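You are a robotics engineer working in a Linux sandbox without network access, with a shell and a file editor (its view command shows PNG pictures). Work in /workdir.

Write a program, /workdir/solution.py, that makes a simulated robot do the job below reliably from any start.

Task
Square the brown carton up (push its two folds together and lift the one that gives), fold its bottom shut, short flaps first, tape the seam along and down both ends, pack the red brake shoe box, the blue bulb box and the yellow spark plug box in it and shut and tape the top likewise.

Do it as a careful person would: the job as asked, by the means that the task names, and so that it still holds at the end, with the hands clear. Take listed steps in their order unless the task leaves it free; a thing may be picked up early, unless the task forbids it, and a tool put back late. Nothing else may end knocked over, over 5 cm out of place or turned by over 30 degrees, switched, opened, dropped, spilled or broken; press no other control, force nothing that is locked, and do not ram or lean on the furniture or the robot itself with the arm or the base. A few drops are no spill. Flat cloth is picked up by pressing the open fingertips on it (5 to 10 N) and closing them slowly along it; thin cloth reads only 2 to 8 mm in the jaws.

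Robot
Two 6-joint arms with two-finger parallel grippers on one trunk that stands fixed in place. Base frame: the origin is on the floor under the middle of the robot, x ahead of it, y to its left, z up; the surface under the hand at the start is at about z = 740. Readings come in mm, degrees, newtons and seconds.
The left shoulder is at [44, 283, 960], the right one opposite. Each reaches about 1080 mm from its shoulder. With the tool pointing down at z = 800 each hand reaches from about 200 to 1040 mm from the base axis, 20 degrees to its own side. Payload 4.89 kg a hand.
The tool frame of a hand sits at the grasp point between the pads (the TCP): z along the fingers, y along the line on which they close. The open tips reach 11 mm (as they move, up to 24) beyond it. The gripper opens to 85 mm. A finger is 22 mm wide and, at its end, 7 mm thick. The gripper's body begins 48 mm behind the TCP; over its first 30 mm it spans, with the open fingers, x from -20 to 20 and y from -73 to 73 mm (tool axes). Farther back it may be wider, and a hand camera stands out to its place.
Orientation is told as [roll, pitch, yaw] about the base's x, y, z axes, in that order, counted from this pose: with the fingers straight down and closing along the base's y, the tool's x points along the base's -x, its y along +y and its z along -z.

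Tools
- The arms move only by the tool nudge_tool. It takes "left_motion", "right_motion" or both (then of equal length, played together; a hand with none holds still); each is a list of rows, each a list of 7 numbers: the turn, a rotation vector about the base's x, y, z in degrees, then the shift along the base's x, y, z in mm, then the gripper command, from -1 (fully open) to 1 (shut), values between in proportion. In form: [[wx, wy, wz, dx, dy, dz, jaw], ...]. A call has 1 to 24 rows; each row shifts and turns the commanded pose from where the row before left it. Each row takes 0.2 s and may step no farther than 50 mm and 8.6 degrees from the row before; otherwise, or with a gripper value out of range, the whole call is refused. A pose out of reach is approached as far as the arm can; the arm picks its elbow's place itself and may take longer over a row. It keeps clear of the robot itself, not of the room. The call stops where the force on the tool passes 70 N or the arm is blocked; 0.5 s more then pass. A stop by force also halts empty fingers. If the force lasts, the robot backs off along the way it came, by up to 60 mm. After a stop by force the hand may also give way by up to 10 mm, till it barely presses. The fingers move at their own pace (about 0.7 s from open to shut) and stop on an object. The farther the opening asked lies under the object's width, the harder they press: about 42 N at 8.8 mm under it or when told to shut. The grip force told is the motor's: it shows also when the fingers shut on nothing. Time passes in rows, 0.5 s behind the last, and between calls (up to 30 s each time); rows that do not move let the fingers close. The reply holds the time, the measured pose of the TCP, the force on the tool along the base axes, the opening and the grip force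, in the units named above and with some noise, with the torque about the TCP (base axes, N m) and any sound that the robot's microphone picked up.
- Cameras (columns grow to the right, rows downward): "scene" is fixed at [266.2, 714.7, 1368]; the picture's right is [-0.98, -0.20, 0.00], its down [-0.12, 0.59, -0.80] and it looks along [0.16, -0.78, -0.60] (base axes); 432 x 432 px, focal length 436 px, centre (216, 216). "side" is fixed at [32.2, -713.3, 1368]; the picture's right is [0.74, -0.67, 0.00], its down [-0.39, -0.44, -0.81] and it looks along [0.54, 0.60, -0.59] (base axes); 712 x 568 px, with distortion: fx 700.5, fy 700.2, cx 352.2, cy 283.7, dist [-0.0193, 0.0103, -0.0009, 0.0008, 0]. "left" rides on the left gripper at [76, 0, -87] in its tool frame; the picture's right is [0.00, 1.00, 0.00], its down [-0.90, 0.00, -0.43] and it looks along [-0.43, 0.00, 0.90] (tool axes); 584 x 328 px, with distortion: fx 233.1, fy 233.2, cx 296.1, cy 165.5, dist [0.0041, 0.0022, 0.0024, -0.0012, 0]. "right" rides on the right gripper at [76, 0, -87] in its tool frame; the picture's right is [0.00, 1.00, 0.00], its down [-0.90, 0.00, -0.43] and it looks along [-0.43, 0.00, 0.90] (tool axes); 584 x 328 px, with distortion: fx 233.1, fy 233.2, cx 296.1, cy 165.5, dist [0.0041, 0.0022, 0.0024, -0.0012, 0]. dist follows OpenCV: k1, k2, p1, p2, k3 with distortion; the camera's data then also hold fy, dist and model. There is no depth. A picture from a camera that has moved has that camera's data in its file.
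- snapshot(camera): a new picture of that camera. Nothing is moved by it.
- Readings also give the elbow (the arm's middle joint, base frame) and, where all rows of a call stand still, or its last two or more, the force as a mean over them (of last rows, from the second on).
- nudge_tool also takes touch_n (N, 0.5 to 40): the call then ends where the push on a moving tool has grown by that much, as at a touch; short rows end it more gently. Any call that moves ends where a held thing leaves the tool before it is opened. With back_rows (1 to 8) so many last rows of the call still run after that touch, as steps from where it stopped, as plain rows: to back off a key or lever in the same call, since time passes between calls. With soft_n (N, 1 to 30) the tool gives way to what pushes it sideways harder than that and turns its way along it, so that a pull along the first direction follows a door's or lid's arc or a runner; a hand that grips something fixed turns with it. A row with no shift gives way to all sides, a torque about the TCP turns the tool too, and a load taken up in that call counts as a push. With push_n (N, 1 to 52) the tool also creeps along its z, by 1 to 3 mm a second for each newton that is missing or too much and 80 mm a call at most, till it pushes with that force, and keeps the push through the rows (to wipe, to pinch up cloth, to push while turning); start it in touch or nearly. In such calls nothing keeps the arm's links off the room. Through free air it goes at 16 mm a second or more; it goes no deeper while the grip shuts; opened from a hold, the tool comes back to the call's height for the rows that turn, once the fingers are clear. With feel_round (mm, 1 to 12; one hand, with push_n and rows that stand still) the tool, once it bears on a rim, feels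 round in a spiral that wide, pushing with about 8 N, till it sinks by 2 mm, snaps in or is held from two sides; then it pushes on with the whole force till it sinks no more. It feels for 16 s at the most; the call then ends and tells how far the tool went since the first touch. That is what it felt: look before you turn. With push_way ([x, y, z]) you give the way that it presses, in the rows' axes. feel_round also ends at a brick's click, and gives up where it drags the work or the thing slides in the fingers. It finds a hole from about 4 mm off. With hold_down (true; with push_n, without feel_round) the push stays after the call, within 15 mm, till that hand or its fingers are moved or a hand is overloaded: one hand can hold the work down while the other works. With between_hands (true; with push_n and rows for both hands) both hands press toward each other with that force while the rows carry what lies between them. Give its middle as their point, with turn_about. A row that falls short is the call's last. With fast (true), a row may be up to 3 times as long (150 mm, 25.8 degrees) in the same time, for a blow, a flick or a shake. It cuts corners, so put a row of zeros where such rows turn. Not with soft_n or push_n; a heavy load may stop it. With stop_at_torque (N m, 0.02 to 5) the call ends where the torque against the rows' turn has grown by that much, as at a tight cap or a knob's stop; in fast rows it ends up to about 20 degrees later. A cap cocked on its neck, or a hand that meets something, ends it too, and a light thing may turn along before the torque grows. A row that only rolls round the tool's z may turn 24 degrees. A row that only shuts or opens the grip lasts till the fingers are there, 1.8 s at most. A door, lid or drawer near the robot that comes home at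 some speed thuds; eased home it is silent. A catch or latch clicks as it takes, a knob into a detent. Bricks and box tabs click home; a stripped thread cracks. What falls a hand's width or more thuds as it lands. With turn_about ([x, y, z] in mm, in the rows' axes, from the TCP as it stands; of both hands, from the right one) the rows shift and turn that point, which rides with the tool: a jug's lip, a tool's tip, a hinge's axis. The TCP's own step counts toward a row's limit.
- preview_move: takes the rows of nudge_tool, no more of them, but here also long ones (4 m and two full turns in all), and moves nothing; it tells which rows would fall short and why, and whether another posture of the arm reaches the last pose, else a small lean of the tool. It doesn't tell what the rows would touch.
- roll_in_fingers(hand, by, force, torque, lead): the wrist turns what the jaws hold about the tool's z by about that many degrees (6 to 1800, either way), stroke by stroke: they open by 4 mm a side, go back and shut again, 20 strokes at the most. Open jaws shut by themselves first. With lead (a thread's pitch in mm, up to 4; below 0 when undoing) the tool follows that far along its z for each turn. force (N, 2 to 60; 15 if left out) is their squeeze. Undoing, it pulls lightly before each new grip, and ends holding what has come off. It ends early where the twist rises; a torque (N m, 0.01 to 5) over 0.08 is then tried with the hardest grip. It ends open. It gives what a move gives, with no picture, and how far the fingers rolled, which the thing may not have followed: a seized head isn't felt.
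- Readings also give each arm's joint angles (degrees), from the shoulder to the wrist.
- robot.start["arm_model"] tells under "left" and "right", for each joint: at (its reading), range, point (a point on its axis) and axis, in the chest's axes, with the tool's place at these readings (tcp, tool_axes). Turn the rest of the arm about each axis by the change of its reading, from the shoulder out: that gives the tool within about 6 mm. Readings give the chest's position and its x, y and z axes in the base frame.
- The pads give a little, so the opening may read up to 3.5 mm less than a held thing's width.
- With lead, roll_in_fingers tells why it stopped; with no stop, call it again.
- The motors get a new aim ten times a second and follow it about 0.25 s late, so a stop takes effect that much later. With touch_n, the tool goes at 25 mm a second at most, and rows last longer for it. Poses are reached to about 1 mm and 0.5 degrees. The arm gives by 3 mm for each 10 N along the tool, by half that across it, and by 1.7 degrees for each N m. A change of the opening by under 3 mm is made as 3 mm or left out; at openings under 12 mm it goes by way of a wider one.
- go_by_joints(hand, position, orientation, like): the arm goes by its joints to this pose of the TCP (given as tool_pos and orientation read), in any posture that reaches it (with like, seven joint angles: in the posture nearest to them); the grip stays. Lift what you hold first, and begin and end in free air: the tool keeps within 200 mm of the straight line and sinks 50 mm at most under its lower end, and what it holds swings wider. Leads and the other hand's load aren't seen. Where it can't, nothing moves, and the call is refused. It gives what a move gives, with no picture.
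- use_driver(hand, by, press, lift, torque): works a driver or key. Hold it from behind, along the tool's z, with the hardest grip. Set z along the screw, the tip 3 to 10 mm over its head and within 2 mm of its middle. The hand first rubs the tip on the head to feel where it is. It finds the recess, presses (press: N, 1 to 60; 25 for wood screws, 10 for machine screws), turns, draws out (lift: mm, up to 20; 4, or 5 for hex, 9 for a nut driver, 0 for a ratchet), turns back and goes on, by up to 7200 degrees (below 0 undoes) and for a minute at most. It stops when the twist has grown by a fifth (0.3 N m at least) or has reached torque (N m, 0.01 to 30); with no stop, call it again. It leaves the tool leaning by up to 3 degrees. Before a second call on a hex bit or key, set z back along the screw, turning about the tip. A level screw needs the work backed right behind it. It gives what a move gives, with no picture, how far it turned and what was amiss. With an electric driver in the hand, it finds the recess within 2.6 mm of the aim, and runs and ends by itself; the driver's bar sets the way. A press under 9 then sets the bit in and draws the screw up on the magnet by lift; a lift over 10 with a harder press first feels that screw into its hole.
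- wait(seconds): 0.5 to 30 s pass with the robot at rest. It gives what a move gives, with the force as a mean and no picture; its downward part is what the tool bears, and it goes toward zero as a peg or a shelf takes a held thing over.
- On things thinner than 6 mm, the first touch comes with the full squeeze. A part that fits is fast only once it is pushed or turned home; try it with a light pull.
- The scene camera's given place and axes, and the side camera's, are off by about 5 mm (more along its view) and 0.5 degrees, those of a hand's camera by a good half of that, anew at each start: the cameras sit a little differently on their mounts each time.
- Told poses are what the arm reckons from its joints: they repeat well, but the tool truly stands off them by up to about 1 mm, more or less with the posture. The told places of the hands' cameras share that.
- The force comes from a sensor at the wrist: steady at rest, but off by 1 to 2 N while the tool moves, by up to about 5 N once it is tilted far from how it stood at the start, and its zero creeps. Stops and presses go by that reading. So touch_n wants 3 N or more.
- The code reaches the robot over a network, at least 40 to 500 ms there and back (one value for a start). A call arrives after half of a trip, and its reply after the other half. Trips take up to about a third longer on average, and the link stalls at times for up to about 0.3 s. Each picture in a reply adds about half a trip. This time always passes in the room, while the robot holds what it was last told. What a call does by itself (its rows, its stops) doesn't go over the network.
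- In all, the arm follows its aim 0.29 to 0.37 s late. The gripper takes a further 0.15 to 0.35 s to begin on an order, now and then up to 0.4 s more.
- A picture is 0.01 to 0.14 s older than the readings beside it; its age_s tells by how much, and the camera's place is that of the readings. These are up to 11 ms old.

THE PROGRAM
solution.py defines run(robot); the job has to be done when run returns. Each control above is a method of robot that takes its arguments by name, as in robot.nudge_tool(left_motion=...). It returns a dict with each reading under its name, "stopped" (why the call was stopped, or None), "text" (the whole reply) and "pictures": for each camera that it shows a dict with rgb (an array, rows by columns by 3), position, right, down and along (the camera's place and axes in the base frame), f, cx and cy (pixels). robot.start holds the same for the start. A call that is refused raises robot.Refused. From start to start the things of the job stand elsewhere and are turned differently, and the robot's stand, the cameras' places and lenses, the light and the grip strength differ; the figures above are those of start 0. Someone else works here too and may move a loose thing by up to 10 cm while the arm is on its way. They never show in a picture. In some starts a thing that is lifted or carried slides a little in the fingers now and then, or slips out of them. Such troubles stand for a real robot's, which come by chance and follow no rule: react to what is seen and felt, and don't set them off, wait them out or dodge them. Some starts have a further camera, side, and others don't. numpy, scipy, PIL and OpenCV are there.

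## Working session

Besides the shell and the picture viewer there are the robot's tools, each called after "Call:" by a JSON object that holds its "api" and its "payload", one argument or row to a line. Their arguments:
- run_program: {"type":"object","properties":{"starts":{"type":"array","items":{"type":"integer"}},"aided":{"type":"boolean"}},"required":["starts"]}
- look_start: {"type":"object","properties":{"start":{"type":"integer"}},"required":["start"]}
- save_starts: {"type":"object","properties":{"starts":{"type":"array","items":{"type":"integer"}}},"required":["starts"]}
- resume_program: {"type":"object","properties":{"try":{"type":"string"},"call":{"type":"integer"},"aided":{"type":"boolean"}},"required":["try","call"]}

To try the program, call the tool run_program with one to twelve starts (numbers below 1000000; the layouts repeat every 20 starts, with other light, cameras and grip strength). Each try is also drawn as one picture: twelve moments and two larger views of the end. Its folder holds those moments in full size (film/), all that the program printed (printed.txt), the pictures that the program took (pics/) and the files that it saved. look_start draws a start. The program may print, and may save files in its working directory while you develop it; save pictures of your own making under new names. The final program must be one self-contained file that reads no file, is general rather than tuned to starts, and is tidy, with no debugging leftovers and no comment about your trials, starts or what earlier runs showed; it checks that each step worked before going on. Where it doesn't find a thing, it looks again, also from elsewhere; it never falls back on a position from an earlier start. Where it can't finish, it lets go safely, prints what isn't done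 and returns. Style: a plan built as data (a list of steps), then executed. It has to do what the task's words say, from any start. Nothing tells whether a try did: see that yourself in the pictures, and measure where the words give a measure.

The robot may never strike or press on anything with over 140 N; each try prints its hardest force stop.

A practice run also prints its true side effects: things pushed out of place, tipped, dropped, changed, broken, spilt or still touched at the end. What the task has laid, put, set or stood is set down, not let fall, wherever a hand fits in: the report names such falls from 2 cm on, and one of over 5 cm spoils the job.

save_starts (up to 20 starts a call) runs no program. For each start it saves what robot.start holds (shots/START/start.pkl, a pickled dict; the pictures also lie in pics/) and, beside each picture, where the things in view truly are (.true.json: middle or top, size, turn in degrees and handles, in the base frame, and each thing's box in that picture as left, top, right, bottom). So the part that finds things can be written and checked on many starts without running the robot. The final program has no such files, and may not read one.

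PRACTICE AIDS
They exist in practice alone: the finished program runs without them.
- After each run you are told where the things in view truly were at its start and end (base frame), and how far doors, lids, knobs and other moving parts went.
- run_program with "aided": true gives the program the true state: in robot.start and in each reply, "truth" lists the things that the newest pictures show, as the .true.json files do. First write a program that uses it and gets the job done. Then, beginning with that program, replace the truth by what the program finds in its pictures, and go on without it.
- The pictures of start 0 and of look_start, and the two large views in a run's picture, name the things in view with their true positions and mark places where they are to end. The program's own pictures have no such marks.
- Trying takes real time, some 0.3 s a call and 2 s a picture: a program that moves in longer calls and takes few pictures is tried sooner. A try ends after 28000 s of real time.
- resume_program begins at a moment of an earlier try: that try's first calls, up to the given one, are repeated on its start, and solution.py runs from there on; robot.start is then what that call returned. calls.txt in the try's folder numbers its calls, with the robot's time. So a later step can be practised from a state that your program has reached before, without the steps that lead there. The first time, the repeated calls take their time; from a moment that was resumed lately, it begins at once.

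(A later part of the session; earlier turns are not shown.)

```bash
cd /workdir; sed -n 328,354p dev/job.py; cat dev/things.py
```

```text
                    for between in (self.turning, self.closing):
                        stops = [carton.place] + [between] * (len(rolls) - 1) + [self.closing]
                        legs = [(a, b, carton.roll + sum(rolls[:i]), q)
                                for i, (a, b, q) in enumerate(zip(stops, stops[1:], rolls))]
                        rooms, tilts = zip(*[best_tilt(*leg) for leg in legs])
                        plans.append((min(*rooms, 15) - 3 * len(legs), stops[1], rolls[0], tilts[0]))
            self.carry(*max(plans, key=lambda plan: plan[0])[1:])
        raise Trouble('the carton does not stand at its place')

    def carry(self, goal, quarter, tilt):
        """Clamp the carton by its end walls, roll it by `quarter` on its way to the goal, and set it down."""
        carton = self.carton
        before, after = (middle_height(carton.roll + q, carton.folds) for q in (0, quarter))
        self.jaw = {h: 70.0 for h in HANDS}
        self.close_in(carton, lambda: by_hand(HANDS, carton.place @ clamp_hover(before, tilt)))
        self.move(by_hand(HANDS, carton.place @ clamp_hands(before, tilt, 15)), step=15)
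        forces = self.squeeze(HANDS, carton.place @ clamp_hands(before, tilt, -8), carton.place[:3, 0])
        if min(forces) < 10:
            raise Trouble('the carton was not caught')
        self.move(by_hand(HANDS, carrying_hands(carton.place, goal, carton.roll, quarter, tilt, carton.folds,
                                                np.linspace(0, 1, 16))), step=20)
        clamped = min(abs(self.force(h) @ goal[:3, 0]) for h in HANDS) > 10
        shapes = [(90, wrap(carton.roll + q), carton.folds) for q in ([quarter] if clamped else [quarter, 0])]
        carton.place = goal
        carton.reshape(*shapes[0])
        self.move(by_hand(HANDS, [goal @ clamp_hands(after, tilt + quarter, g) for g in (-8, 5)]), step=4)
        self.move(by_hand(HANDS, goal @ clamp_hover(after, tilt + quarter)), step=20)


# ---------------------------------------------------------------- the things and the ways to handle them

CARD = 3.5
LONG, SHORT, FLAP = 240.0, 170.0, 85.0
LONG_HINGE, SHORT_HINGE = 50.5, 47.0
BOTTOM, TOP = 0, 1
SHORT_FLAPS, LONG_FLAPS = 0, 1
ROLL_WITH_END_UP = {BOTTOM: 180, TOP: 0}
RIM_HEIGHT = {BOTTOM: 2 * LONG_HINGE + FLAP, TOP: 2 * LONG_HINGE + CARD}
# Card springs back: how far each pair of flaps is pushed (less over the packed boxes), and where it then rests.
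PUSHED_TO = {(BOTTOM, SHORT_FLAPS): 133, (TOP, SHORT_FLAPS): 110, (BOTTOM, LONG_FLAPS): 90, (TOP, LONG_FLAPS): 90}
RESTS_AT = {(BOTTOM, SHORT_FLAPS): 88, (TOP, SHORT_FLAPS): 71, (BOTTOM, LONG_FLAPS): 53, (TOP, LONG_FLAPS): 53}
# From this angle on, one long flap keeps the short flaps down.
COVERING = 55
# The flat carton's angle, and how far each hand is sent into its fold to squeeze it.
FLAT, OVERLAP = 3, 16.0
# The angles at which its walls may come to rest once they have been lifted.
LEANS = (FLAT, 15, 28, 41, 54, 67, 90)
FOOTPRINT = cuboid(np.linspace(-124, 124, 7), np.linspace(-89, 89, 5), (0,))

# The gun's frame: x along the handle toward the head, y toward the roll, z along the roller's axis.
GUN = [('handle', np.vstack([cuboid((-55, 76), (-11, 11), (-10, 10)), cuboid((-55, 76), (-5, 5), (-16, 16))])),
       ('roll', drum(130.5, 26, 53, (-24, 24)))]
GUN_TOP = [('handle', drum(130.5, 26, 35.5, (26,)))]
GUN_BOTTOM = [('handle', drum(130.5, 26, 35.5, (-25,))),
              ('metal', vec((55, -12, -27), (55, 43, -27), (160, 43, -27), (237, -27, -27), (230, -35, -27)))]
GUN_HEIGHT, GUN_NOSE, HANDLE_WIDTH, HANDLE_END = 29.0, 243.0, 22.0, vec(-38, 0, 0)
# It lies on its plate; after a fall it may also lie on its back, or stand on edge. For each posture: the gun's pose
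# over its place, the parts that are seen from above, and the width of its handle.
ON_PLATE, ON_BACK, ON_ROLL, ON_ROLLER = range(4)
POSTURES = [(pose(GUN_HEIGHT * Z), GUN + GUN_TOP, HANDLE_WIDTH),
            (pose(21 * Z, rot(Y, -4) @ rot(X, 180)), GUN + GUN_BOTTOM, HANDLE_WIDTH),
            (pose(31 * Z, rot(Y, -22) @ rot(X, -90)), GUN, 32.0), (pose(18 * Z, rot(Y, -7) @ rot(X, 90)), GUN, 32.0)]
HANGING_SPHERES = vec((0, 0, 75, 45), (0, 0, 185, 85), (0, 0, 270, 70))
# What the camera of the hand that holds it sees: the sides of the handle; the edges of the plate, roll and handle.
SIDES_APART, SIDES_HEIGHT = 22.4, 10.0
CROSSING_EDGES = [cuboid((54.8,), range(27, 36, 2), (-25,)), drum(130.5, 26, 55, (-23.5,))[9:11],
                  cuboid((68,), range(-6, 7, 2), (16,))]
GUN_SPHERES = vec((-42, 0, 0, 20), (-10, 0, 0, 20), (22, 0, 0, 20), (131, 26, 0, 59), (192, -13, 0, 34),
                  (224, -26, 16, 20), (224, -26, -16, 20))
# The hand leans back from the head: so the pads lie slantwise on the handle, and the roller can be pressed on
# harder before the handle levers them open. Where the elbow does not allow that lean, there are lesser ones.
GUN_GRIPS = [aim((57, 0, 4), X * sind(a) - Z * cosd(a), -X) for a in range(30, -1, -2)]
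GUN_HOLD = GUN_GRIPS[0]
# Slid and swung this far, the end of the handle blocks the camera's view.
BLOCKING_HOLD = pose((42, 0, 4), rot(Y, -12) @ GUN_HOLD[:3, :3])
ROLLER, ROLLER_RADIUS = vec(235, -33, 0), 12.5

BOARD_HEIGHT = 18.0
LEAFLET_FOOT = pose((-96, 0, 0), rot(Y, 27))
LEAFLET = [('paper', place(LEAFLET_FOOT, cuboid((0,), (-210, 210), (0, 297))))]
BOX_SIZES = {'red': (115, 56, 36), 'blue': (78, 46, 44), 'yellow': (90, 28, 27)}
# Where each box goes so that the hand fits in beside it: x, y, yaw and roll in the carton, and the grip's offset.
PACKING = {'red': (-53, -11, -56, -5, 14), 'blue': (57, -18, -127, 8, 8), 'yellow': (-3, 32, 139, -8, -20)}


def leaning_parts(angle):
    """The carton on its lower long wall, with its short walls lifted by `angle` toward +x."""
    lower = cuboid((-121, 121), (-134, 134), (2,))
    return [('card', np.vstack([lower, lower + (SHORT * cosd(angle), 0, max(SHORT * sind(angle) - 2, 7))]))]


def carton_parts(roll, folds):
    """The panels of the squared carton over its place on the table; x runs along the long walls.

    `folds[end, kind, side]` are the angles of the flaps."""
    panels = []
    for kind, (out, across, half, wide, hinge) in enumerate(((X, Y, LONG / 2, SHORT / 2, SHORT_HINGE),
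                                                             (Y, X, SHORT / 2, LONG / 2, LONG_HINGE))):
        for side in (0, 1):
            axes = np.array([(2 * side - 1) * out, across, Z])
            panels.append(cuboid((half, half + CARD), (-wide - CARD, wide + CARD), (-hinge, hinge)) @ axes)
            for end in (BOTTOM, TOP):
                flap = place(pose((half, 0, hinge), rot(Y, -folds[end, kind, side])),
                             cuboid((0, CARD), (-wide, wide), (0, FLAP)))
                panels.append(flap * (1, 1, 2 * end - 1) @ axes)
    turned = np.array(panels) @ rot(X, roll).T
    return [('open card', panel - turned[..., 2].min() * Z) for panel in turned]


def middle_height(roll, folds):
    return carton_parts(roll, folds)[0][1][:, 2].mean()


def block_round(T, parts):
    corners = np.vstack([points for _, points in parts])
    return Block(T @ pose((corners.min(0) + corners.max(0)) / 2), np.ptp(corners, axis=0) / 2)


def riding(spheres, grip):
    """Spheres of a held thing, in the frame of the tool that stands at `grip` in the thing's frame."""
    return np.column_stack([place(inv(grip), spheres[:, :3]), spheres[:, 3]])


def backed(T, distance):
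    return T @ pose((0, 0, -distance))


def fingertips(point, outward, lean, width, up=Z):
    """The hand leaning from `up` toward `outward`, camera outside, the inner edge of both tips at `point`."""
    T = aim(point, -up * cosd(lean) - outward * sind(lean), outward)
    return T @ pose((FINGER / 2, 0, -tip_length(width)))


def squaring_hands(angle, mirrored):
    """Hand poses at the low fold and at the rising fold, in the frame of the carton's lower long wall.

    On its way up the second hand takes one finger off the fold, raises it and swings it over the top wall.
    Pressing with that one, it holds the carton by itself."""
    lean = np.clip(angle - 65, 0, 30)
    squeeze = OVERLAP * np.interp(angle, (8, 15, 25), (1, 0.5, 0))
    rise = 22 * sind(lean)
    low = vec(-121 + squeeze + rise * cosd(angle) - np.interp(angle, (20, 70), (0, 3)), 0, 1 + rise)
    tilt, twist = np.interp(angle, (42, 66), (0, 30)), np.interp(angle, (34, 42, 66, 88), (0, -8, -8, 60))
    depth = np.interp(angle, (0, 30, 86, 93, 100, 112, 135), (15, 22, 22, 32, 32, 28, 26.5))
    height = max(1, 2 * CARD + SHORT * sind(angle) - depth)
    at_corner = SHORT * cosd(angle) + CARD * sind(angle) - (depth - CARD) * sind(tilt) * sind(twist)
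    on_wall = ((height - CARD) * cosd(angle) + CARD) / sind(angle) if angle > 60 else at_corner
    high = vec(120 + max(at_corner, on_wall) - squeeze, 22 - 18 * sind(tilt), height)
    turned = pose(high, rot(Z, -twist) @ rot(X, -tilt)) @ fingertips(vec(0, -25, 0), X, 0, 50)
    hands = np.array([fingertips(low, -X, lean, 60), turned])
    return MIRROR @ hands @ MIRROR if mirrored else hands


def clamp_hands(height, tilt, gap_mm):
    """Hand poses on the two end walls at a height over the carton's place, tilted about its length."""
    return np.array([fingertips(s * X * (LONG / 2 + CARD + gap_mm) + height * Z, s * X, 30, 70, rot(X, tilt) @ Z)
                     for s in (-1, 1)])


def flap_hands(kind, angle, gap_mm=0.0):
    """Hand poses on two facing flaps folded in by `angle`, from the middle of the long flaps' hinges (the rim)."""
    axis, half, height = (Y, SHORT / 2, 0) if kind == LONG_FLAPS else (X, LONG / 2, SHORT_HINGE - LONG_HINGE)
    radius = np.interp(angle, (0, 60), (70, 60))
    lean = np.interp(angle, (0, 60, 90, 135), (12, 24, 24, 24) if kind == LONG_FLAPS else (6, 16, 18, 12))
    out = half - radius * sind(angle) + (CARD + gap_mm) * cosd(angle)
    up = height + radius * cosd(angle) + (CARD + gap_mm) * sind(angle)
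    return np.array([fingertips(s * out * axis + up * Z, s * axis, lean, 50) for s in (-1, 1)])


def keeping_hand(up):
    """The hand that keeps both short flaps down, a finger on each, beside the long flap on the rim's +y side."""
    return fingertips(vec(0, 22, up), Y, 6, WIDE)


def gun_at(along, up, lean):
    """The gun's pose with its roller's axis at (along, up) from the rim, rolling toward the rim's +x."""
    return aim(vec(along, 0, up), Y, X * sind(lean) - Z * cosd(lean)) @ pose(-ROLLER)


def holding_hand(along, stagger, radius, lean, angle=90):
    """The pose (from the rim) and the opening that keep a fingertip on the same spot of each long flap as it shuts.

    The spots are `radius` from the hinges and `stagger` before and behind `along`, so that the hand can lean aside."""
    across = SHORT / 2 - radius * sind(angle) + CARD * cosd(angle)
    width = min(2 * np.hypot(stagger, across) - 7, WIDE)
    middle = vec(along, 0, radius * cosd(angle) + CARD * sind(angle))
    return fingertips(middle, -unit((across, stagger, 0)), lean, width) @ pose(-FINGER * X), width


AT_END, ON_SEAM = LONG / 2 + CARD + ROLLER_RADIUS, CARD + ROLLER_RADIUS
# The roller's straight runs: from and to (along, up), the way that it presses, and the gun's lean.
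FIRST_END = ((-AT_END, -56), (-AT_END, -4), (1, 0), 5)
SEAM = ((-117, ON_SEAM), (120, ON_SEAM), (0, -1), -20)
SECOND_END = ((AT_END, -6), (AT_END, -56), (-1, 0), -60)
# Its stops in free air, as along, up and lean.
GUN_ARRIVES = (-AT_END - 30, -8, -2)
ROUND_FIRST_EDGE = [(-AT_END - 12, -4, 5), (-AT_END - 12, 32, -4)]
ROUND_SECOND_EDGE = [(120, ON_SEAM + 12, -20), (AT_END + 16, ON_SEAM + 8, -45), (AT_END + 16, -6, -60)]
GUN_LEAVES = [(AT_END + 10, -48, -56), (AT_END + 16, 10, -50), (AT_END + 20, 110, -35)]
# The other hand holds the flaps shut till the roller is on them, and steadies the carton for the second end.
FIRST_HOLD, FIRST_HOLD_UNTIL = (80, 29, 62, 45), -78
SECOND_HOLD, SECOND_HOLD_FROM = (-85, 0, 44, 15), 80


def box_grip(hue, size):
    """The tool's pose in a box's frame."""
    return pose((PACKING[hue][4], 0, size[2] / 2 + tip_length(size[1]) - 20), DOWN)


def packed_pose(hue, size, way):
    """A box's pose just over the floor of the upright carton, in one of four mirrored layouts."""
    x, y, yaw, roll, _ = PACKING[hue]
    T = pose((x, y, 2 * CARD + 3 + size[2] / 2 + size[1] / 2 * sind(abs(roll))), rot(Z, yaw) @ rot(X, roll))
    return pose(R=rot(Z, 180 * (way // 2))) @ (MIRROR @ T @ MIRROR if way % 2 else T)


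def seen_hold(picture, tool):
    """How the gun sits in the fingers. The handle's width tells how near it is to the camera and roughly where it
    points; the edges that cross the picture farther off tell the rest."""
    middle = int(picture.K[0, 2])
    slope = np.abs(ndimage.gaussian_filter(picture.rgb @ vec(1, -1, 0), (1, 1.2), order=(0, 1))) + 1e-3
    red = cv2.morphologyEx(picture.hues['red'][:205], cv2.MORPH_CLOSE, np.ones((1, 25), np.uint8)) > 0.5
    outline = {side: 20 + np.argmin(red[:, middle + 20 * side::side], 1) for side in (-1, 1)}
    across = ndimage.median_filter(outline[-1] + outline[1], 15)
    if across[-1] > 160:
        return BLOCKING_HOLD
    rows = np.arange(40 + np.argmax(across[:130]), len(red))

    def edge(side):
        rough = np.polyval(stats.siegelslopes(outline[side][rows], rows), rows).clip(20, 200).round().astype(int)
        near = rough[:, None] + np.arange(-4, 5)
        return stats.siegelslopes(np.average(near, 1, slope[rows[:, None], middle + side * near] ** 4), rows)

    widths = np.add(edge(-1), edge(1))
    depths = {row: picture.K[0, 0] * SIDES_APART / np.polyval(widths, row) for row in (55, 170)}
    near, far = (place(inv(tool), picture.on_ray((middle, row), depth)) * (1, 0, 1) for row, depth in depths.items())
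    sides = aim(near, cross(far - near, Y), far - near)
    turns, slides = np.arange(-5, 5, 0.15), np.arange(0, 65, 0.7)
    guns = (np.array([sides @ pose(R=rot(Y, a)) for a in turns])[:, None]
            @ np.array([pose((x, 0, -SIDES_HEIGHT)) for x in slides]))
    to_orange = np.clip(-ndimage.gaussian_filter(picture.blueness, 1.2, order=(1, 0)), 0, 0.12)
    score = sum(picture.sample(to_orange, place(tool @ guns, points)).mean(-1) for points in CROSSING_EDGES)
    return inv(guns.reshape(-1, 4, 4)[np.argmax(score - 0.002 * turns[:, None] ** 2)])


class Ground:
    """A map of the table top: how far each spot is from the edge and from anything that lies on it."""
    CELL, HEIGHT = 5.0, 75.0
    CORNER = vec(100, -1150, TABLE)

    def __init__(self, pictures, carton, gun):
        cells = self.CORNER + self.CELL * np.stack([*np.mgrid[:250, :380], np.zeros((250, 380))], -1)
        green = np.max([p.sample(p.hues['table'] * (p.light > -0.7), cells) for p in pictures], 0) > 0.6
        green = ndimage.binary_opening(ndimage.binary_closing(green), iterations=2)
        labels, _ = ndimage.label(ndimage.binary_opening(green, np.ones((13, 13))))
        areas = np.bincount(labels[labels > 0])
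        spots = cells[np.isin(labels, np.flatnonzero(areas > areas.max() / 8))]
        (x, y), size, yaw = cv2.minAreaRect(np.float32(spots[:, :2]))
        self.table = Block(flat_pose(x, y, yaw, TABLE - 100), (size[0] / 2, size[1] / 2, 100))
        self.front, self.back = np.percentile(spots[:, 0], (0.2, 99.8))
        taken = ~green & (self.table.distance(cells - 100 * Z) < -15) & (carton.distance(cells + 5 * Z) > 14)
        taken = ndimage.binary_opening(taken) | (gun.distance(cells + GUN_HEIGHT * Z) < 0)
        self.free = self.CELL * (ndimage.distance_transform_edt(~taken) - ndimage.distance_transform_edt(taken))

    def beside(self, points):
        index = np.nan_to_num((points - self.CORNER)[..., :2]) / self.CELL
        return ndimage.map_coordinates(self.free, np.moveaxis(index, -1, 0), order=1, mode='nearest')

    def distance(self, points):
        beside, over = self.beside(points), points[..., 2] - TABLE - self.HEIGHT
        return np.hypot(np.maximum(beside, 0), np.maximum(over, 0)) + np.minimum(np.maximum(beside, over), 0)

    def overhang(self, frames, outline):
        """For each frame, how far a footprint sticks out over the table's edge."""
        return np.maximum(self.table.distance(place(frames, outline) - 100 * Z).max(-1), 0)

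    def room_for(self, frames, outline):
        return np.minimum(self.beside(place(frames, outline)).min(-1), 45 - 0.8 * self.overhang(frames, outline))


class Thing:
    """Something on the table: its painted parts over a level pose, and where it was last seen."""
    hand = 'right'

    def __init__(self, name, parts, hue, area, least, spin):
        self.name, self.parts, self.hue, self.area, self.least, self.spin = name, parts, hue, area, least, spin
        self.place = self.shape = None

    def reshape(self, *shape):
        self.shape = shape

    def shapes(self):
        """The shapes in which it may be found, the likeliest first."""
        return [self.shape or ()]

    def twins(self, T):
        """The poses that look the same as T."""
        return [T]

    def looks(self):
        return self.parts

    def corners(self):
        return np.vstack([points for _, points in self.parts])

    def middle(self):
        """Where, on the table, the middle of its patch of colour lies."""
        return self.parts[0][1].mean(0) * (1, 1, 0)

    def distance(self, points):
        return np.min([block_round(self.place, [part]).distance(points) for part in self.parts], 0)

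    def best_fit(self, pictures, within):
        """The best pose no farther than `within` from the last, the weight that it covers and how well it fits."""
        height = TABLE + 0.7 * self.corners()[:, 2].max()
        patches = [T for p in pictures for T in p.patches(self.hue, height, *self.area)]
        seeds = [T @ pose(-self.middle()) for T in spun(patches, self.spin)]
        if self.place is not None:
            seeds = [self.place] + [T for T in seeds if apart(T, self.place)[0] < within]
        return fit(pictures, self.looks(), seeds, np.clip(np.ptp(self.corners()[:, 0]) / 12, 8, 30))

    def spot(self, pictures, within=140, shapes=None):
        """Find it in whichever shape fits best; the first has the benefit of the doubt. False if none fits."""
        before, found = self.shape or (), []
        for i, shape in enumerate(shapes or self.shapes()):
            self.reshape(*shape)
            T, total, quality = self.best_fit(pictures, within)
            if quality >= self.least:
                found.append((total * (1 if i else 1.03), T, shape))
        if not found:
            self.reshape(*before)
            return False
        _, T, shape = max(found, key=lambda f: f[0])
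        self.reshape(*shape)
        self.place = T if self.place is None else min(self.twins(T), key=lambda twin: apart(twin, self.place)[1])
        return True


class Carton(Thing):
    """Leaning at first, by an angle that is FLAT when it lies folded; then a square tube, rolled about its length."""

    def __init__(self):
        super().__init__('carton', None, 'card', (1.5e4, 3e5), 0.55, 90)
        self.reshape(FLAT, -90, np.zeros((2, 2, 2)))
        self.maybe = []

    def reshape(self, *shape):
        self.shape = self.lean, self.roll, self.folds = shape
        self.parts = carton_parts(self.roll, self.folds) if self.lean == 90 else leaning_parts(self.lean)

    def shapes(self):
        return [self.shape] + [s for s in self.maybe if not all(map(np.array_equal, s, self.shape))]

    def folded(self, flaps, angle):
        """Its shape with some flaps, an index into its folds, at another angle."""
        folds = self.folds.copy()
        folds[flaps] = angle
        return self.lean, self.roll, folds

    def twins(self, T):
        return [T, T @ pose(2 * self.middle(), rot(Z, 180))]

    def middle(self):
        return block_round(pose(), self.parts).T[:3, 3] * (1, 1, 0)

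    def distance(self, points):
        return block_round(self.place, self.parts).distance(points)

    def rim(self, end):
        return self.place @ pose(RIM_HEIGHT[end] * Z)

    def tell_sides(self, pictures):
        """The flat carton's outline is the same both ways round: the slots between its upper flaps tell which."""
        def slot_depth(T):
            depths = []
            for v, p in itertools.product((*range(-125, -55, 10), *range(65, 135, 10)), pictures):
                across = place(T, [(u, v, 11) for u in np.arange(38, 63)])
                if p.sample(p.hues['card'], across[[0, -1]]).min() > 0.5:
                    light = p.sample(p.light, across)
                    depths.append(np.median(light) - light.min())
            return np.mean(depths or [0])

        self.place = max(self.twins(self.place), key=slot_depth)

    def align_seam(self, end, picture):
        """Correct its place by the dark line between the shut long flaps, unless tape hides that."""
        places = self.place @ flat_pose(*cuboid((0,), np.linspace(-14, 14, 57), np.linspace(-5, 5, 41)).T, z=0)
        line = cuboid(np.arange(-116, 117, 4), (0,), (RIM_HEIGHT[end] + CARD,))
        seam, *sides = (place(places, line + d * Y) for d in (0, -4, 4))
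        card, light = (np.minimum(*[picture.sample(layer, points) for points in sides])
                       for layer in (picture.hues['card'] * picture.clear, picture.light))
        darkness = (card * np.clip(light - picture.sample(picture.light, seam), 0, 0.3)).mean(1)
        if darkness.max() > 0.07:
            self.place = places[np.argmax(darkness)]

    def tape_seen(self, end, pictures):
        """For the first end, the seam and the second end: the share that is more orange than the card beside it."""
        def yellowness(picture, points):
            return -picture.sample(picture.blueness, place(self.rim(end), points), np.nan)

        runs = [cuboid((s * (LONG / 2 + CARD),), (0,), np.arange(-30, -5, 4)) for s in (-1, 1)]
        shares = []
        for points, facing in ((runs[0], -X), (cuboid(np.arange(-110, 111, 10), (0,), (CARD,)), Z), (runs[1], X)):
            gains = [np.fmax(yellowness(p, points + 9 * Y), yellowness(p, points - 9 * Y))
                     - np.fmin(yellowness(p, points + 48 * Y), yellowness(p, points - 48 * Y))
                     for p in pictures if (place(inv(self.rim(end)), p.told[:3, 3]) - points[0]) @ facing > 20]
            shares.append(np.mean(np.any(np.array(gains) > 0.12, 0)))
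        return shares


class Loose(Thing):
    """A thing to be picked up. `grip` is the tool's pose in the thing's frame to take it with, `hold` the one that it
    is held with, and `home` where it was first taken from."""
    grip = hold = home = None

    def way_up(self):
        """The tool's poses from taking it to holding it; it may turn in the fingers up to the fourth."""
        taken = pose(self.hold[:3, 3], self.grip[:3, :3])
        body = self.place @ self.body
        return [body @ T @ blend(taken, self.hold, min(i / 3, 1)) for i, T in enumerate(self.lifted())]


class Gun(Loose):
    opening, squeeze, spheres, best_hold = 45.0, SHUT, GUN_SPHERES, GUN_HOLD

    def __init__(self):
        super().__init__('tape gun', None, 'red', (1500, 6000), 0.4, 180)
        self.reshape(ON_PLATE)

    def reshape(self, posture):
        self.shape, self.posture = (posture,), posture
        self.body, parts, self.width = POSTURES[posture]
        self.parts, self.least = moved(self.body, parts), 0.4 if posture == ON_PLATE else 0.5

    def shapes(self):
        postures = [ON_PLATE] if self.home is None else range(len(POSTURES))
        return [(p,) for p in sorted(postures, key=lambda p: p != self.posture)]

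    def lifted(self):
        """Held level, its weight would turn it in the fingers: so the handle is drawn up about the nose till the gun
        hangs head down, well over the table. The nose is only pulled nearer where the arm would not reach."""
        pull = np.clip(np.linalg.norm((place(self.place, GUN_NOSE * X) - SHOULDER)[:2]) - 700, 0, 120)
        nose = vec(GUN_NOSE, 0, -GUN_HEIGHT)
        return [pose(nose + (-pull * (a / 70) ** 2, 0, up), rot(Y, a)) @ pose(-nose)
                for a, up in ((0, 0), (12, 0), (24, 0), (36, 0), (48, 14), (60, 30), (70, 95))]

    def best_fit(self, pictures, within):
        """It may have fallen far. A red box looks much like its handle, so the head has to fit by itself as well."""
        T, total, quality = super().best_fit(pictures, np.inf)
        return T, total, quality and min(quality, agreement(pictures, moved(T, self.parts[1:]))[1] + 0.1)

    def fetching(self, lean, turn):
        """Tool poses that take it by the end of its handle, draw it up till it hangs, stand it on its nose at its home,
        and lay it down there: on its plate or, if it is on edge, on its roll, from where it is tipped over."""
        def at_end(at, posture, lean, turn):
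            return backed(at @ pose(place(POSTURES[posture][0], HANDLE_END), rot(Y, lean) @ rot(Z, turn) @ DOWN), 15)

        def laid(a):
            at = home @ pose((length * (1 - sind(a)), 0, 8 + (length - 25) * cosd(a) / cosd(first)))
            return at_end(at, ON_ROLL if on_edge else ON_PLATE, -30 * cosd(a), turn + 180 * other_way)

        on_edge, other_way = self.posture in (ON_ROLL, ON_ROLLER), self.posture in (ON_BACK, ON_ROLLER)
        home, first = (self.home @ flat_pose(35, 45, 10, 0), 18) if on_edge else (self.home @ pose(30 * X), 6)
        length = GUN_NOSE - HANDLE_END[0]
        tipping = [home @ pose((0, -27, 6), rot(X, a)) @ pose(27 * Y) @ inv(home) @ laid(90) for a in (15, 30, 45, 55)]
        taking = [at_end(shifted(self.place, up * Z), self.posture, a, turn) for up, a in ((0, lean), (350, 0))]
        return [*taking, *map(laid, np.linspace(first, 90, 12)), *tipping * on_edge]

    def spot(self, pictures, within=140, shapes=None):
        if not super().spot(pictures, within, shapes):
            return False
        elbow = joints_for(self.hand, self.place @ self.body @ np.array(GUN_GRIPS))[:, 2]
        self.grip = GUN_GRIPS[np.argmin(np.maximum(np.nan_to_num(elbow, nan=180), JOINT_RANGE[2, 1] - 5))]
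        return True


class Box(Loose):
    """A box that lies on the board, the table or the carton's floor; on its back, unless it has fallen."""
    hand = 'left'

    def __init__(self, hue):
        super().__init__(hue + ' box', None, hue, (250, 1.1e4), 0.35, 360)
        self.reshape(BOARD_HEIGHT, False)

    def reshape(self, *shape):
        self.shape = self.level, self.on_side = shape
        self.size = vec(*BOX_SIZES[self.hue])[[0, 2, 1] if self.on_side else [0, 1, 2]]
        self.body = pose((self.level + self.size[2] / 2) * Z)
        self.parts = [(self.hue, place(self.body, centred(self.size)))]
        self.grip = self.best_hold = box_grip(self.hue, self.size)
        self.width, self.opening, self.squeeze = np.minimum(self.size[1] + vec(0, 26, -9), WIDE)
        radius = np.hypot(*self.size[1:]) / 2
        self.spheres = np.array([(x, 0, 0, radius) for x in np.linspace(-1, 1, 3) * (self.size[0] - radius) / 2])

    def shapes(self):
        sides = [False] if self.home is None else [False, True]
        return [self.shape] + [s for s in itertools.product((BOARD_HEIGHT, 0), sides) if s != self.shape]

    def twins(self, T):
        return spun([T], 180)

    def lifted(self):
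        return [pose(up * Z) for up in range(0, 121, 30)]

    def looks(self):
        """Its colour has to end where the box does."""
        return [('not ' + self.hue, place(self.body, centred(self.size + 24)))] + self.parts

    def spot(self, pictures, within=140, shapes=None):
        """A box that is still at its place also lies as it did. Of any other, one picture does not tell the height."""
        if shapes or len(pictures) > 1:
            return super().spot(pictures, within, shapes)
        before = self.place
        if super().spot(pictures, within, [self.shape]) and apart(before, self.place)[0] < 12:
            return True
        self.place = before
        return False
```

```bash
cd /workdir; cat dev/places.py; cat dev/aid2.py
```

```text
# ---------------------------------------------------------------- choosing where to work

ENOUGH = 40.0
# Standing on its open flaps, the carton turns a little as the long flaps are pressed shut.
SWAY = pose(R=rot(Z, 3))
BOTTOM_SHUT = np.repeat((90, 0), 4).reshape(2, 2, 2)


def by_hand(hands, poses):
    """The poses of each of two hands, from an array of poses whose last index is the hand."""
    return dict(zip(hands, np.moveaxis(np.array(poses), -3, 0)))


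def pair_room(poses, hands, widths, blocks):
    """The least clearance of each choice in an array of poses [choice, moment, hand]."""
    return least_room({h: (poses[:, :, i], hand_spheres(w)) for i, (h, w) in enumerate(zip(hands, widths))}, blocks)


def best_place(ground, ys, yaws, tests, cost):
    """The place on the table with the most room under all tests, less its cost; and that score.

    Each test sees only the places still in the race, and the best few are tried again more finely."""
    choices = flat_pose(*cuboid(ground.front + np.arange(110, 340, 18), ys, yaws).T)
    for _ in range(2):
        room = np.full(len(choices), ENOUGH)
        for test in tests:
            keep = room >= min(np.sort(room)[-160:][0], 0)
            choices = choices[keep]
            batches = np.array_split(choices, len(choices) // 60 + 1)
            room = np.minimum(room[keep], np.concatenate([test(batch) for batch in batches]))
        scores = room - cost(choices)
        best = choices[np.argsort(-scores)[:4]]
        choices = (best[:, None] @ flat_pose(*cuboid((-7, 0, 7), (-7, 0, 7), (-3, 0, 3)).T, z=0)).reshape(-1, 4, 4)
    return best[0], scores.max()


def beside_fold(T, ground):
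    """Where the hand that is to squeeze a fold at the pose T comes down, and its room to the fold and other things."""
    spots = cuboid(np.arange(6, 23, 2), np.arange(-40, 41, 10), (0,))
    poses = T @ np.array([pose(spot + OVERLAP * X) for spot in spots])
    room = ground.beside(place(poses, cuboid((-11, 11), (-38, -25, 25, 38), (0,)))).min(1) - 8
    room = np.minimum(room, spots[:, 0])
    best = np.argmax(room - np.abs(spots[:, 1]) / 20)
    return poses[best], room[best]


def lifting_place(carton, goal, angle):
    """The carton slides from where it lies to its goal while it is lifted."""
    return slide(carton.place, goal, np.interp(angle, (carton.lean + 12, min(carton.lean + 57, 88)), (0, 1)))


def lifting_hands(carton, goal, angles, mirrored):
    places = np.stack([lifting_place(carton, goal, a) for a in angles], -3)
    return places[..., None, :, :] @ np.array([squaring_hands(a, mirrored) for a in angles])


def dragging_place(flat, mirrored, ground):
    """A place near by at which the hands get at both folds of the flat carton; None if they do where it lies."""
    def room(at):
        poses = at @ squaring_hands(FLAT, mirrored)
        arms = pair_room(poses[None, None], HANDS[::-1] if mirrored else HANDS, (60, 50), {})[0]
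        return min(arms - 14, *(beside_fold(T, ground)[1] for T in poses))

    def worth(d):
        way = np.array([shifted(flat, t * d) for t in (0.25, 0.5, 0.75, 1)])
        outline = cuboid(np.linspace(-121, 121 + SHORT, 14), np.linspace(-134, 134, 10), (0,))
        return min(room(way[-1]), ground.room_for(way, outline).min(), 15) - np.linalg.norm(d) / 20

    steps = np.arange(-100, 101, 20)
    return None if room(flat) > 2 else shifted(flat, max(cuboid(steps, steps, (0,)), key=worth))


def carrying_hands(start, goal, roll, quarter, tilt, folds, fractions):
    """Hand poses [moment, hand] that carry the clamped carton just over the table and roll it by `quarter`."""
    hands = [clamp_hands(middle_height(roll + quarter * t, folds) + 15, tilt + quarter * t, -8) for t in fractions]
    return np.stack([slide(start, goal, t) for t in fractions], -3)[..., None, :, :] @ np.array(hands)


def carrying_room(start, goal, roll, quarter, tilt, folds, blocks):
    """Clearance for carrying the carton to each of the goals, and for the hands' ways in and out."""
    path = carrying_hands(start, goal, roll, quarter, tilt, folds, np.linspace(0, 1, 5))
    come, go = (F[:, None, None] @ clamp_hover(middle_height(roll + q, folds), tilt + q)
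                for F, q in ((start + 0 * goal, 0), (goal, quarter)))
    return pair_room(np.concatenate([come, path, go], 1), HANDS, (70, 70), blocks)


def clamp_hover(height, tilt):
    return backed(clamp_hands(height, tilt, 38), 30)


def squaring_place(carton, ground, blocks):
    """Where to square and turn the carton; whether the left hand lifts it."""
    def leaning_carton(choices):
        rooms = []
        for angle in (28, 38, 48, 60, 90, 137):
            section = [(u, 0) for u in np.linspace(-124, 124, 7)]
            section += [(u + d * cosd(angle), d * sind(angle)) for u in (-124, 124) for d in (45, 90, 130, 170)]
            points = place(lifting_place(carton, choices, angle),
                           [(u, v, z) for u, z in section for v in np.linspace(-136, 136, 5)])
            rooms.append(np.min([blocks[name].distance(points) for name in blocks if name != 'table'], (0, 2)))
        return np.min(rooms, 0) + 15

    def turning(choices):
        level = choices @ pose(R=rot(Z, 180 * mirrored))
        return np.max([np.minimum(*[carrying_room(level, level, roll, -90, tilt, BOTTOM_SHUT, blocks)
                                    for roll in (180, 90)]) for tilt in (30, 45)], 0)

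    def lifting(choices):
        hands, high = HANDS[::-1] if mirrored else HANDS, {n: b for n, b in blocks.items() if n != 'table'}
        both = pair_room(lifting_hands(carton, choices, (30, 42, 54, 70, 94), mirrored), hands, (60, 50), high)
        alone = lifting_hands(carton, choices, (115, 137), mirrored)[:, :, 1]
        return np.minimum(both + 10, least_room({hands[1]: (alone, hand_spheres(50))}, high))

    def cost(choices):
        turn = np.abs(wrap(yaw_of(choices) - yaw_of(carton.place)))
        return 0.02 * np.linalg.norm(choices[:, :2, 3] - carton.place[:2, 3], axis=1) + 0.06 * turn

    outline = cuboid((-124, 0, 134), (-136, 0, 136), (0,))
    tests = [lambda choices: ground.room_for(choices, outline), leaning_carton, turning, lifting]
    found = []
    for mirrored in (False, True):
        yaws = np.arange(-90, -55, 10) + 180 * mirrored
        if np.abs(wrap(yaws - yaw_of(carton.place))).min() < 100:
            found.append((*best_place(ground, np.arange(-340, 20, 18), yaws, tests, cost), mirrored))
    goal, _, mirrored = max(found, key=lambda f: f[1])
    return goal, mirrored


def folding_room(places, end, kind, hands, blocks):
    moments = [pose(60 * Z) @ flap_hands(kind, 0, 20)] + [flap_hands(kind, a) for a in (0, PUSHED_TO[end, kind])]
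    if (end, kind) == (TOP, LONG_FLAPS):
        moments += [(flap_hands(kind, COVERING)[0], keeping_hand(up)) for up in (-10, 125)]
    return pair_room((places @ pose(RIM_HEIGHT[end] * Z))[:, None, None] @ np.array(moments), hands, (50, 50), blocks)


def folding_hands(at, end, kind, blocks):
    """Which hand takes which of two facing flaps."""
    return max((HANDS, HANDS[::-1]), key=lambda hands: folding_room(at[None], end, kind, hands, blocks))


def taping_room(places, end, blocks):
    def free(stop):
        return gun_at(*stop) @ GUN_HOLD

    def on(run, i):
        return free((*run[i], run[3]))

    first, second = holding_hand(*FIRST_HOLD)[0], holding_hand(*SECOND_HOLD)[0]
    stops = [GUN_ARRIVES, (-AT_END - 16, -56, FIRST_END[3]), *ROUND_FIRST_EDGE]
    moments = [(first, T) for T in (*map(free, stops), on(FIRST_END, 1))]
    moments += [(shifted(first, 25 * Z), free((FIRST_HOLD_UNTIL, ON_SEAM, SEAM[3]))),
                (shifted(second, 50 * Z), free((SECOND_HOLD_FROM, ON_SEAM, SEAM[3])))]
    moments += [(second, T) for T in (on(SEAM, 1), on(SECOND_END, 0), on(SECOND_END, 1), *map(free, GUN_LEAVES))]
    poses = by_hand(HANDS, (places @ pose(RIM_HEIGHT[end] * Z))[:, None, None] @ np.array(moments))
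    with_gun = np.vstack([hand_spheres(HANDLE_WIDTH), riding(GUN_SPHERES, GUN_HOLD)])
    return least_room({'left': (poses['left'], hand_spheres(WIDE)), 'right': (poses['right'], with_gun)}, blocks)


def packing_hands(hue, size, way):
    """Tool poses over the carton's place: above it, inside its flaps, over the box's spot, and on it."""
    down = packed_pose(hue, size, way) @ box_grip(hue, size)
    inside = pose((0.6 * down[0, 3], -22 * down[1, 0], down[2, 3] + 48), packed_level(hue, way))
    return np.array([shifted(inside, 160 * Z), inside, shifted(down, 42 * Z), down])


def packed_level(hue, way):
    return (flat_pose(0, 0, yaw_of(packed_pose(hue, BOX_SIZES[hue], way))) @ pose(R=DOWN))[:3, :3]


def packing_room(places, way, blocks):
    moments = np.array([packing_hands(hue, size, way)[[0, 3]] for hue, size in BOX_SIZES.items()])
    high = {name: b for name, b in blocks.items() if name != 'table'}
    return least_room({'left': (places[:, None, None] @ moments, hand_spheres(56))}, high).min(1)


def closing_tests(ground, blocks):
    """Tests of the room that the carton leaves, at a place, for folding, taping and packing."""
    def folding(choices):
        return np.min([np.max([folding_room(choices, end, kind, hands, blocks) for hands in (HANDS, HANDS[::-1])], 0)
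                       for end in (BOTTOM, TOP) for kind in (SHORT_FLAPS, LONG_FLAPS)], 0)

    return [lambda c: ground.room_for(c, FOOTPRINT), lambda c: taping_room(c @ SWAY, BOTTOM, blocks),
            lambda c: taping_room(c, TOP, blocks), folding,
            lambda c: np.max([packing_room(c, way, blocks) for way in range(4)], 0)]


def closing_place(turning, ground, blocks):
    """Where the carton is to stand for folding, taping and packing."""
    def carrying(choices):
        return np.max([carrying_room(turning, choices, 0, 0, t, BOTTOM_SHUT, blocks) for t in (-45, -30, 0, 15)], 0)

    def cost(choices):
        way = np.linalg.norm(choices[:, :2, 3] - turning[:2, 3], axis=1)
        return 0.01 * way + 0.15 * ground.overhang(choices, FOOTPRINT) + 0.2 * np.abs(yaw_of(choices) + 126)

    return best_place(ground, np.arange(-330, -40, 18), np.arange(-164, -105, 7),
                      closing_tests(ground, blocks) + [carrying], cost)[0]


# ---------------------------------------------------------------- practice only
import base64, json, pickle, sys, time, traceback, zlib
def r1(v,n=1): return np.round(v,n).tolist()
class Counting:
    def __init__(s,robot,n): s.r,s.n,s.start,s.Refused=robot,n,robot.start,robot.Refused
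    def __getattr__(s,k):
        def call(**a):
            s.n+=1; t0=time.perf_counter(); r=getattr(s.r,k)(**a); WALL[k]=WALL.get(k,0)+time.perf_counter()-t0; return r
        return call
NAMES={'carton':'brown carton','tape gun':'red tape gun','red box':'red brake shoe box','blue box':'blue bulb box','yellow box':'yellow spark plug box'}
WALL={}; T0=time.perf_counter(); LOG=open('log.txt','w'); TEXT=open('text.txt','w'); BRIEF=[]
class Dev(Job):
    verbose=0; troubles=0; most=7
    def __init__(s,robot,n=0):
        super().__init__(Counting(robot,n)); s.T={}; s.seen=[]; s.note_truth(robot.start); s.keep=True
    def note_truth(s,r):
        L=r.get('truth') or []
        for t in L:
            n=t['name'].replace('brown carton ',''); o=s.T.get(n); s.T[n]=t
        s.seen=[t['name'].replace('brown carton ','') for t in L]
    def snapshot(s,c,name=None):
        r=s.robot.snapshot(camera=c); s.note_truth(r); pic=r['pictures'][c]; name=name or 'c%03d%s'%(s.robot.n,c[0])
        if s.keep:
            cv2.imwrite(name+'.png',pic['rgb'][:,:,::-1])
            json.dump({**{k:(v.tolist() if isinstance(v,np.ndarray) else v) for k,v in pic.items() if k!='rgb'},'truth':r.get('truth'),'hand':c,'tint':r1(s.tints.get(c,0),4),'mount':r1(s.mounts.get(c,0),6),
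                   'carton':s.carton.place is not None and [s.carton.place.tolist(),float(s.carton.lean),float(s.carton.roll),s.carton.folds.tolist()],
                   'read':{k:v for k,v in s.read.items() if k.startswith(('left_','right_'))}},open(name+'.json','w'))
        return {**pic,'hidden':s.in_front(c) if c in HANDS else []}
    def say(s,*a,brief=False):
        line='[%d %.0fs] '%(s.robot.n,s.read['t'])+' '.join(map(str,a)); print(line,file=LOG,flush=True)
        if brief: BRIEF.append(line[:170])
    def state(s,tag,cam=None):
        s.snapshot(cam or ('side' if 'side' in s.robot.start['pictures'] or s.side else 'scene'),tag); c=s.T.get('brown carton',{})
        s.say(tag,c.get('centre'),c.get('yaw'),c.get('tilt'),'' if 'brown carton' in s.seen else 'old',' '.join(''.join(w[0] for w in n.split())+str(round(t['now'])) for n,t in sorted(s.T.items(),key=lambda x:x[0][::-1]) if 'now' in t and n in s.seen))
    side=False
    def attempt(s,step,*a):
        r=super().attempt(step,*a)
        if r:
            s.say('TROUBLE',step.__name__,a,r,brief=True); s.rim=None; s.state('t%d'%s.robot.n); s.troubles+=1
            if s.troubles>=s.most or s.read['t']>1700: raise KeyError('enough')
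        return r
    def run(s,paths,*a,**k):
        ok=super().run(paths,*a,**k)
        e={h:r1(apart(s.aim[h],s.pose(h))) for h in paths}
        if max(max(d[0]/14,d[1]/6) for d in e.values())>1 or s.verbose>2 or (not ok and 'touch_n' not in k):
            s.say('   OFF',e,{h:r1(s.read[h+'_joint angles'],0) for h in paths},s.read['stopped'])
        return ok
    def reach(s,goals,n=7.0):
        try: super().reach(goals,n)
        except Trouble:
            s.say('  reach F',{h:r1(s.force(h)) for h in goals},s.read['stopped']); raise
        if s.verbose and n>10: s.state('p%d'%s.robot.n)
    def squeeze(s,*a):
        f=super().squeeze(*a); s.say('squeeze',r1(f)); return f
    def carry(s,goal,q,t):
        s.say('carry',xy(s.carton.place),s.carton.roll,'->',xy(goal),q,t,'room',r1(carrying_room(s.carton.place,goal[None],s.carton.roll,q,t,s.carton.folds,s.clutter()))); super().carry(goal,q,t)
    def check_hold(s,thing):
        super().check_hold(thing); o=''; tool=s.pose(thing.hand); t=s.T.get(NAMES[thing.name]) if NAMES[thing.name] in s.seen else None
        if thing is s.gun:
            if t:
                P=place(inv(tool),[t['centre'],t['handles'][0]])
                model=lambda p:pose(GUN_HOLD[:3,3]+(p[1],0,p[2]),rot(Y,p[0])@GUN_HOLD[:3,:3])
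                o=r1(optimize.least_squares(lambda p:(place(inv(model(p)),[(93.3,17.2,0),(0,0,0)])-P).ravel(),[0,0,0]).x)
            s.say('gun in hand',r1([turn_between(GUN_HOLD,thing.hold)[1],*(thing.hold-GUN_HOLD)[[0,2],3]]),'g0 %.0f'%(30-apart(thing.grip,GUN_HOLD)[1]),'N',s.read['right_finger_force'],'true',o,'w',s.width('right'))
        else:
            s.snapshot('left'); t=s.T.get(NAMES[thing.name]) if NAMES[thing.name] in s.seen else None
            s.say('box in hand','w',s.width('left'),t and ('true',r1(place(thing.grip@inv(tool),t['centre'])),t['tilt']))
    def fetch_gun(s):
        t=s.T['red tape gun']; s.say('FETCH',s.gun.posture,xy(s.gun.place),'true',t['handles'],t['yaw'],t['tilt'],brief=True); super().fetch_gun()
    def roll(s,rim,*a):
        s.rim=rim; log=[]
        for p in super().roll(rim,*a):
            log.append(r1((inv(rim)@s.pose('right')@inv(s.gun.hold)@pose(ROLLER))[:3,3],0)); yield p
        s.say('rolled',log[0],log[-1],s.sounds.count('rip')); s.rim=None
        if s.verbose: s.state('r%d'%s.robot.n)
    rim=None
    def hold_flaps(s,rim,hold,*a):
        super().hold_flaps(rim,hold,*a); T=holding_hand(*hold)[0]; s.say('held',r1((inv(rim)@s.pose('left')-T)[:3,3]))
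        if s.verbose: s.state('h%d'%s.robot.n)
    def touch(s,hand,*a):
        r=super().touch(hand,*a); s.say('  touch',hand,r1(r),r1(s.force(hand)),(s.read['stopped'] or '')[:60]); return r
    def note(s,reply):
        super().note(reply)
        print(s.robot.n,reply.get('text','').replace('\n',' | ')[:1500],file=TEXT,flush=True)
        if s.rim is not None: s.say('    roller',r1((inv(s.rim)@s.pose('right')@inv(s.gun.hold)@pose(ROLLER))[:3,3]),'F',r1(s.force('right')@s.rim[:3,:3]),'M',r1(s.read['right_wrist_torque']@s.rim[:3,:3],2),'w',s.width('right'),'L',r1(s.force('left')@s.rim[:3,:3]),reply.get('heard'))
        elif reply.get('heard') and 'rip' not in str(reply['heard']): s.say('heard',reply['heard'])
    def save(s,k):
        d={a:v for a,v in s.__dict__.items() if a not in('robot','read','random','T','seen','keep','verbose','troubles','most')}
        def plain(v):
            if isinstance(v,(Thing,Block,Ground)): return ('obj',type(v).__name__,id(v),{a:(np.float16(b) if a=='free' else plain(b)) for a,b in v.__dict__.items()})
            if isinstance(v,dict): return {a:plain(b) for a,b in v.items()}
            return v
        open('state%s.txt'%k,'w').write('%d %s'%(s.robot.n,base64.b64encode(zlib.compress(pickle.dumps(plain(d)))).decode()))
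    def restore(s,text):
        n,blob=text.split(); s.robot.n=int(n); made={}
        def real(v):
            if isinstance(v,tuple) and len(v)==4 and isinstance(v[0],str) and v[0]=='obj':
                if v[2] not in made:
                    made[v[2]]=o=object.__new__(globals()[v[1]]); o.__dict__.update({a:(np.float64(b) if a=='free' else real(b)) for a,b in v[3].items()})
                return made[v[2]]
            if isinstance(v,dict): return {a:real(b) for a,b in v.items()}
            return v
        s.__dict__.update(real(pickle.loads(zlib.decompress(base64.b64decode(blob)))))
xy=lambda T:(round(T[0,3]),round(T[1,3]),round(float(yaw_of(T))))
JOB=[None]
_fit=Thing.best_fit
def best_fit(t,pictures,within):
    T,total,q=_fit(t,pictures,within); s=JOB[0]; n=NAMES.get(t.name); o=''
    if T is not None and n in s.T:
        u=s.T[n]; c=place(T,(93.3,17.2,0)) if t is s.gun else T[:3,3]; d=c[:2]-u['centre'][:2]
        if t is s.carton and t.lean==90:
            W=[s.T[w]['centre'] for w in('left wall','right wall') if w in s.seen]
            d=c[:2]-np.mean(W,0)[:2] if len(W)==2 else d*np.nan
        o='err %s %.1f'%(r1(d),wrap(yaw_of(T)-u['yaw'],0,180))
    sh=(t.lean,int(t.roll),np.int32(t.folds).ravel().tolist()) if t is s.carton else t.shape
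    s.say('  fit',t.name,str(sh).replace(' ',''),xy(T) if T is not None else None,'q%.2f'%q,'n%d'%total,o); return T,total,q
Thing.best_fit=best_fit
_seen=Carton.tape_seen
def tape_seen(c,*a):
    r=_seen(c,*a); JOB[0].say('tape seen',r1(r,2)); return r
Carton.tape_seen=tape_seen
def begin(robot):
    JOB[0]=job=Dev(robot); job.side='side' in robot.start['pictures']
    if STATE: job.restore(STATE)
    return job
def steps(job,first,last=None,states=True):
    global print
    real=print; print=lambda *a,**k: real(*a,**k) if k else None
    try:
        for k,entry in list(enumerate(PLAN))[first:last]:
            job.say('==',k,entry[0],'wall %.0f'%(time.perf_counter()-T0),{k:round(v) for k,v in WALL.items()})
            if not job.do(*entry): job.say('GAVE UP at',k,brief=True); break
            if states: job.state('s%d'%k)
            job.save(k+1)
        else: job.say('all done',brief=True)
    except Exception: job.say(traceback.format_exc()); BRIEF.append(traceback.format_exc()[-500:])
    real('\n'.join(BRIEF[:7]+BRIEF[7:][-1:]))
```

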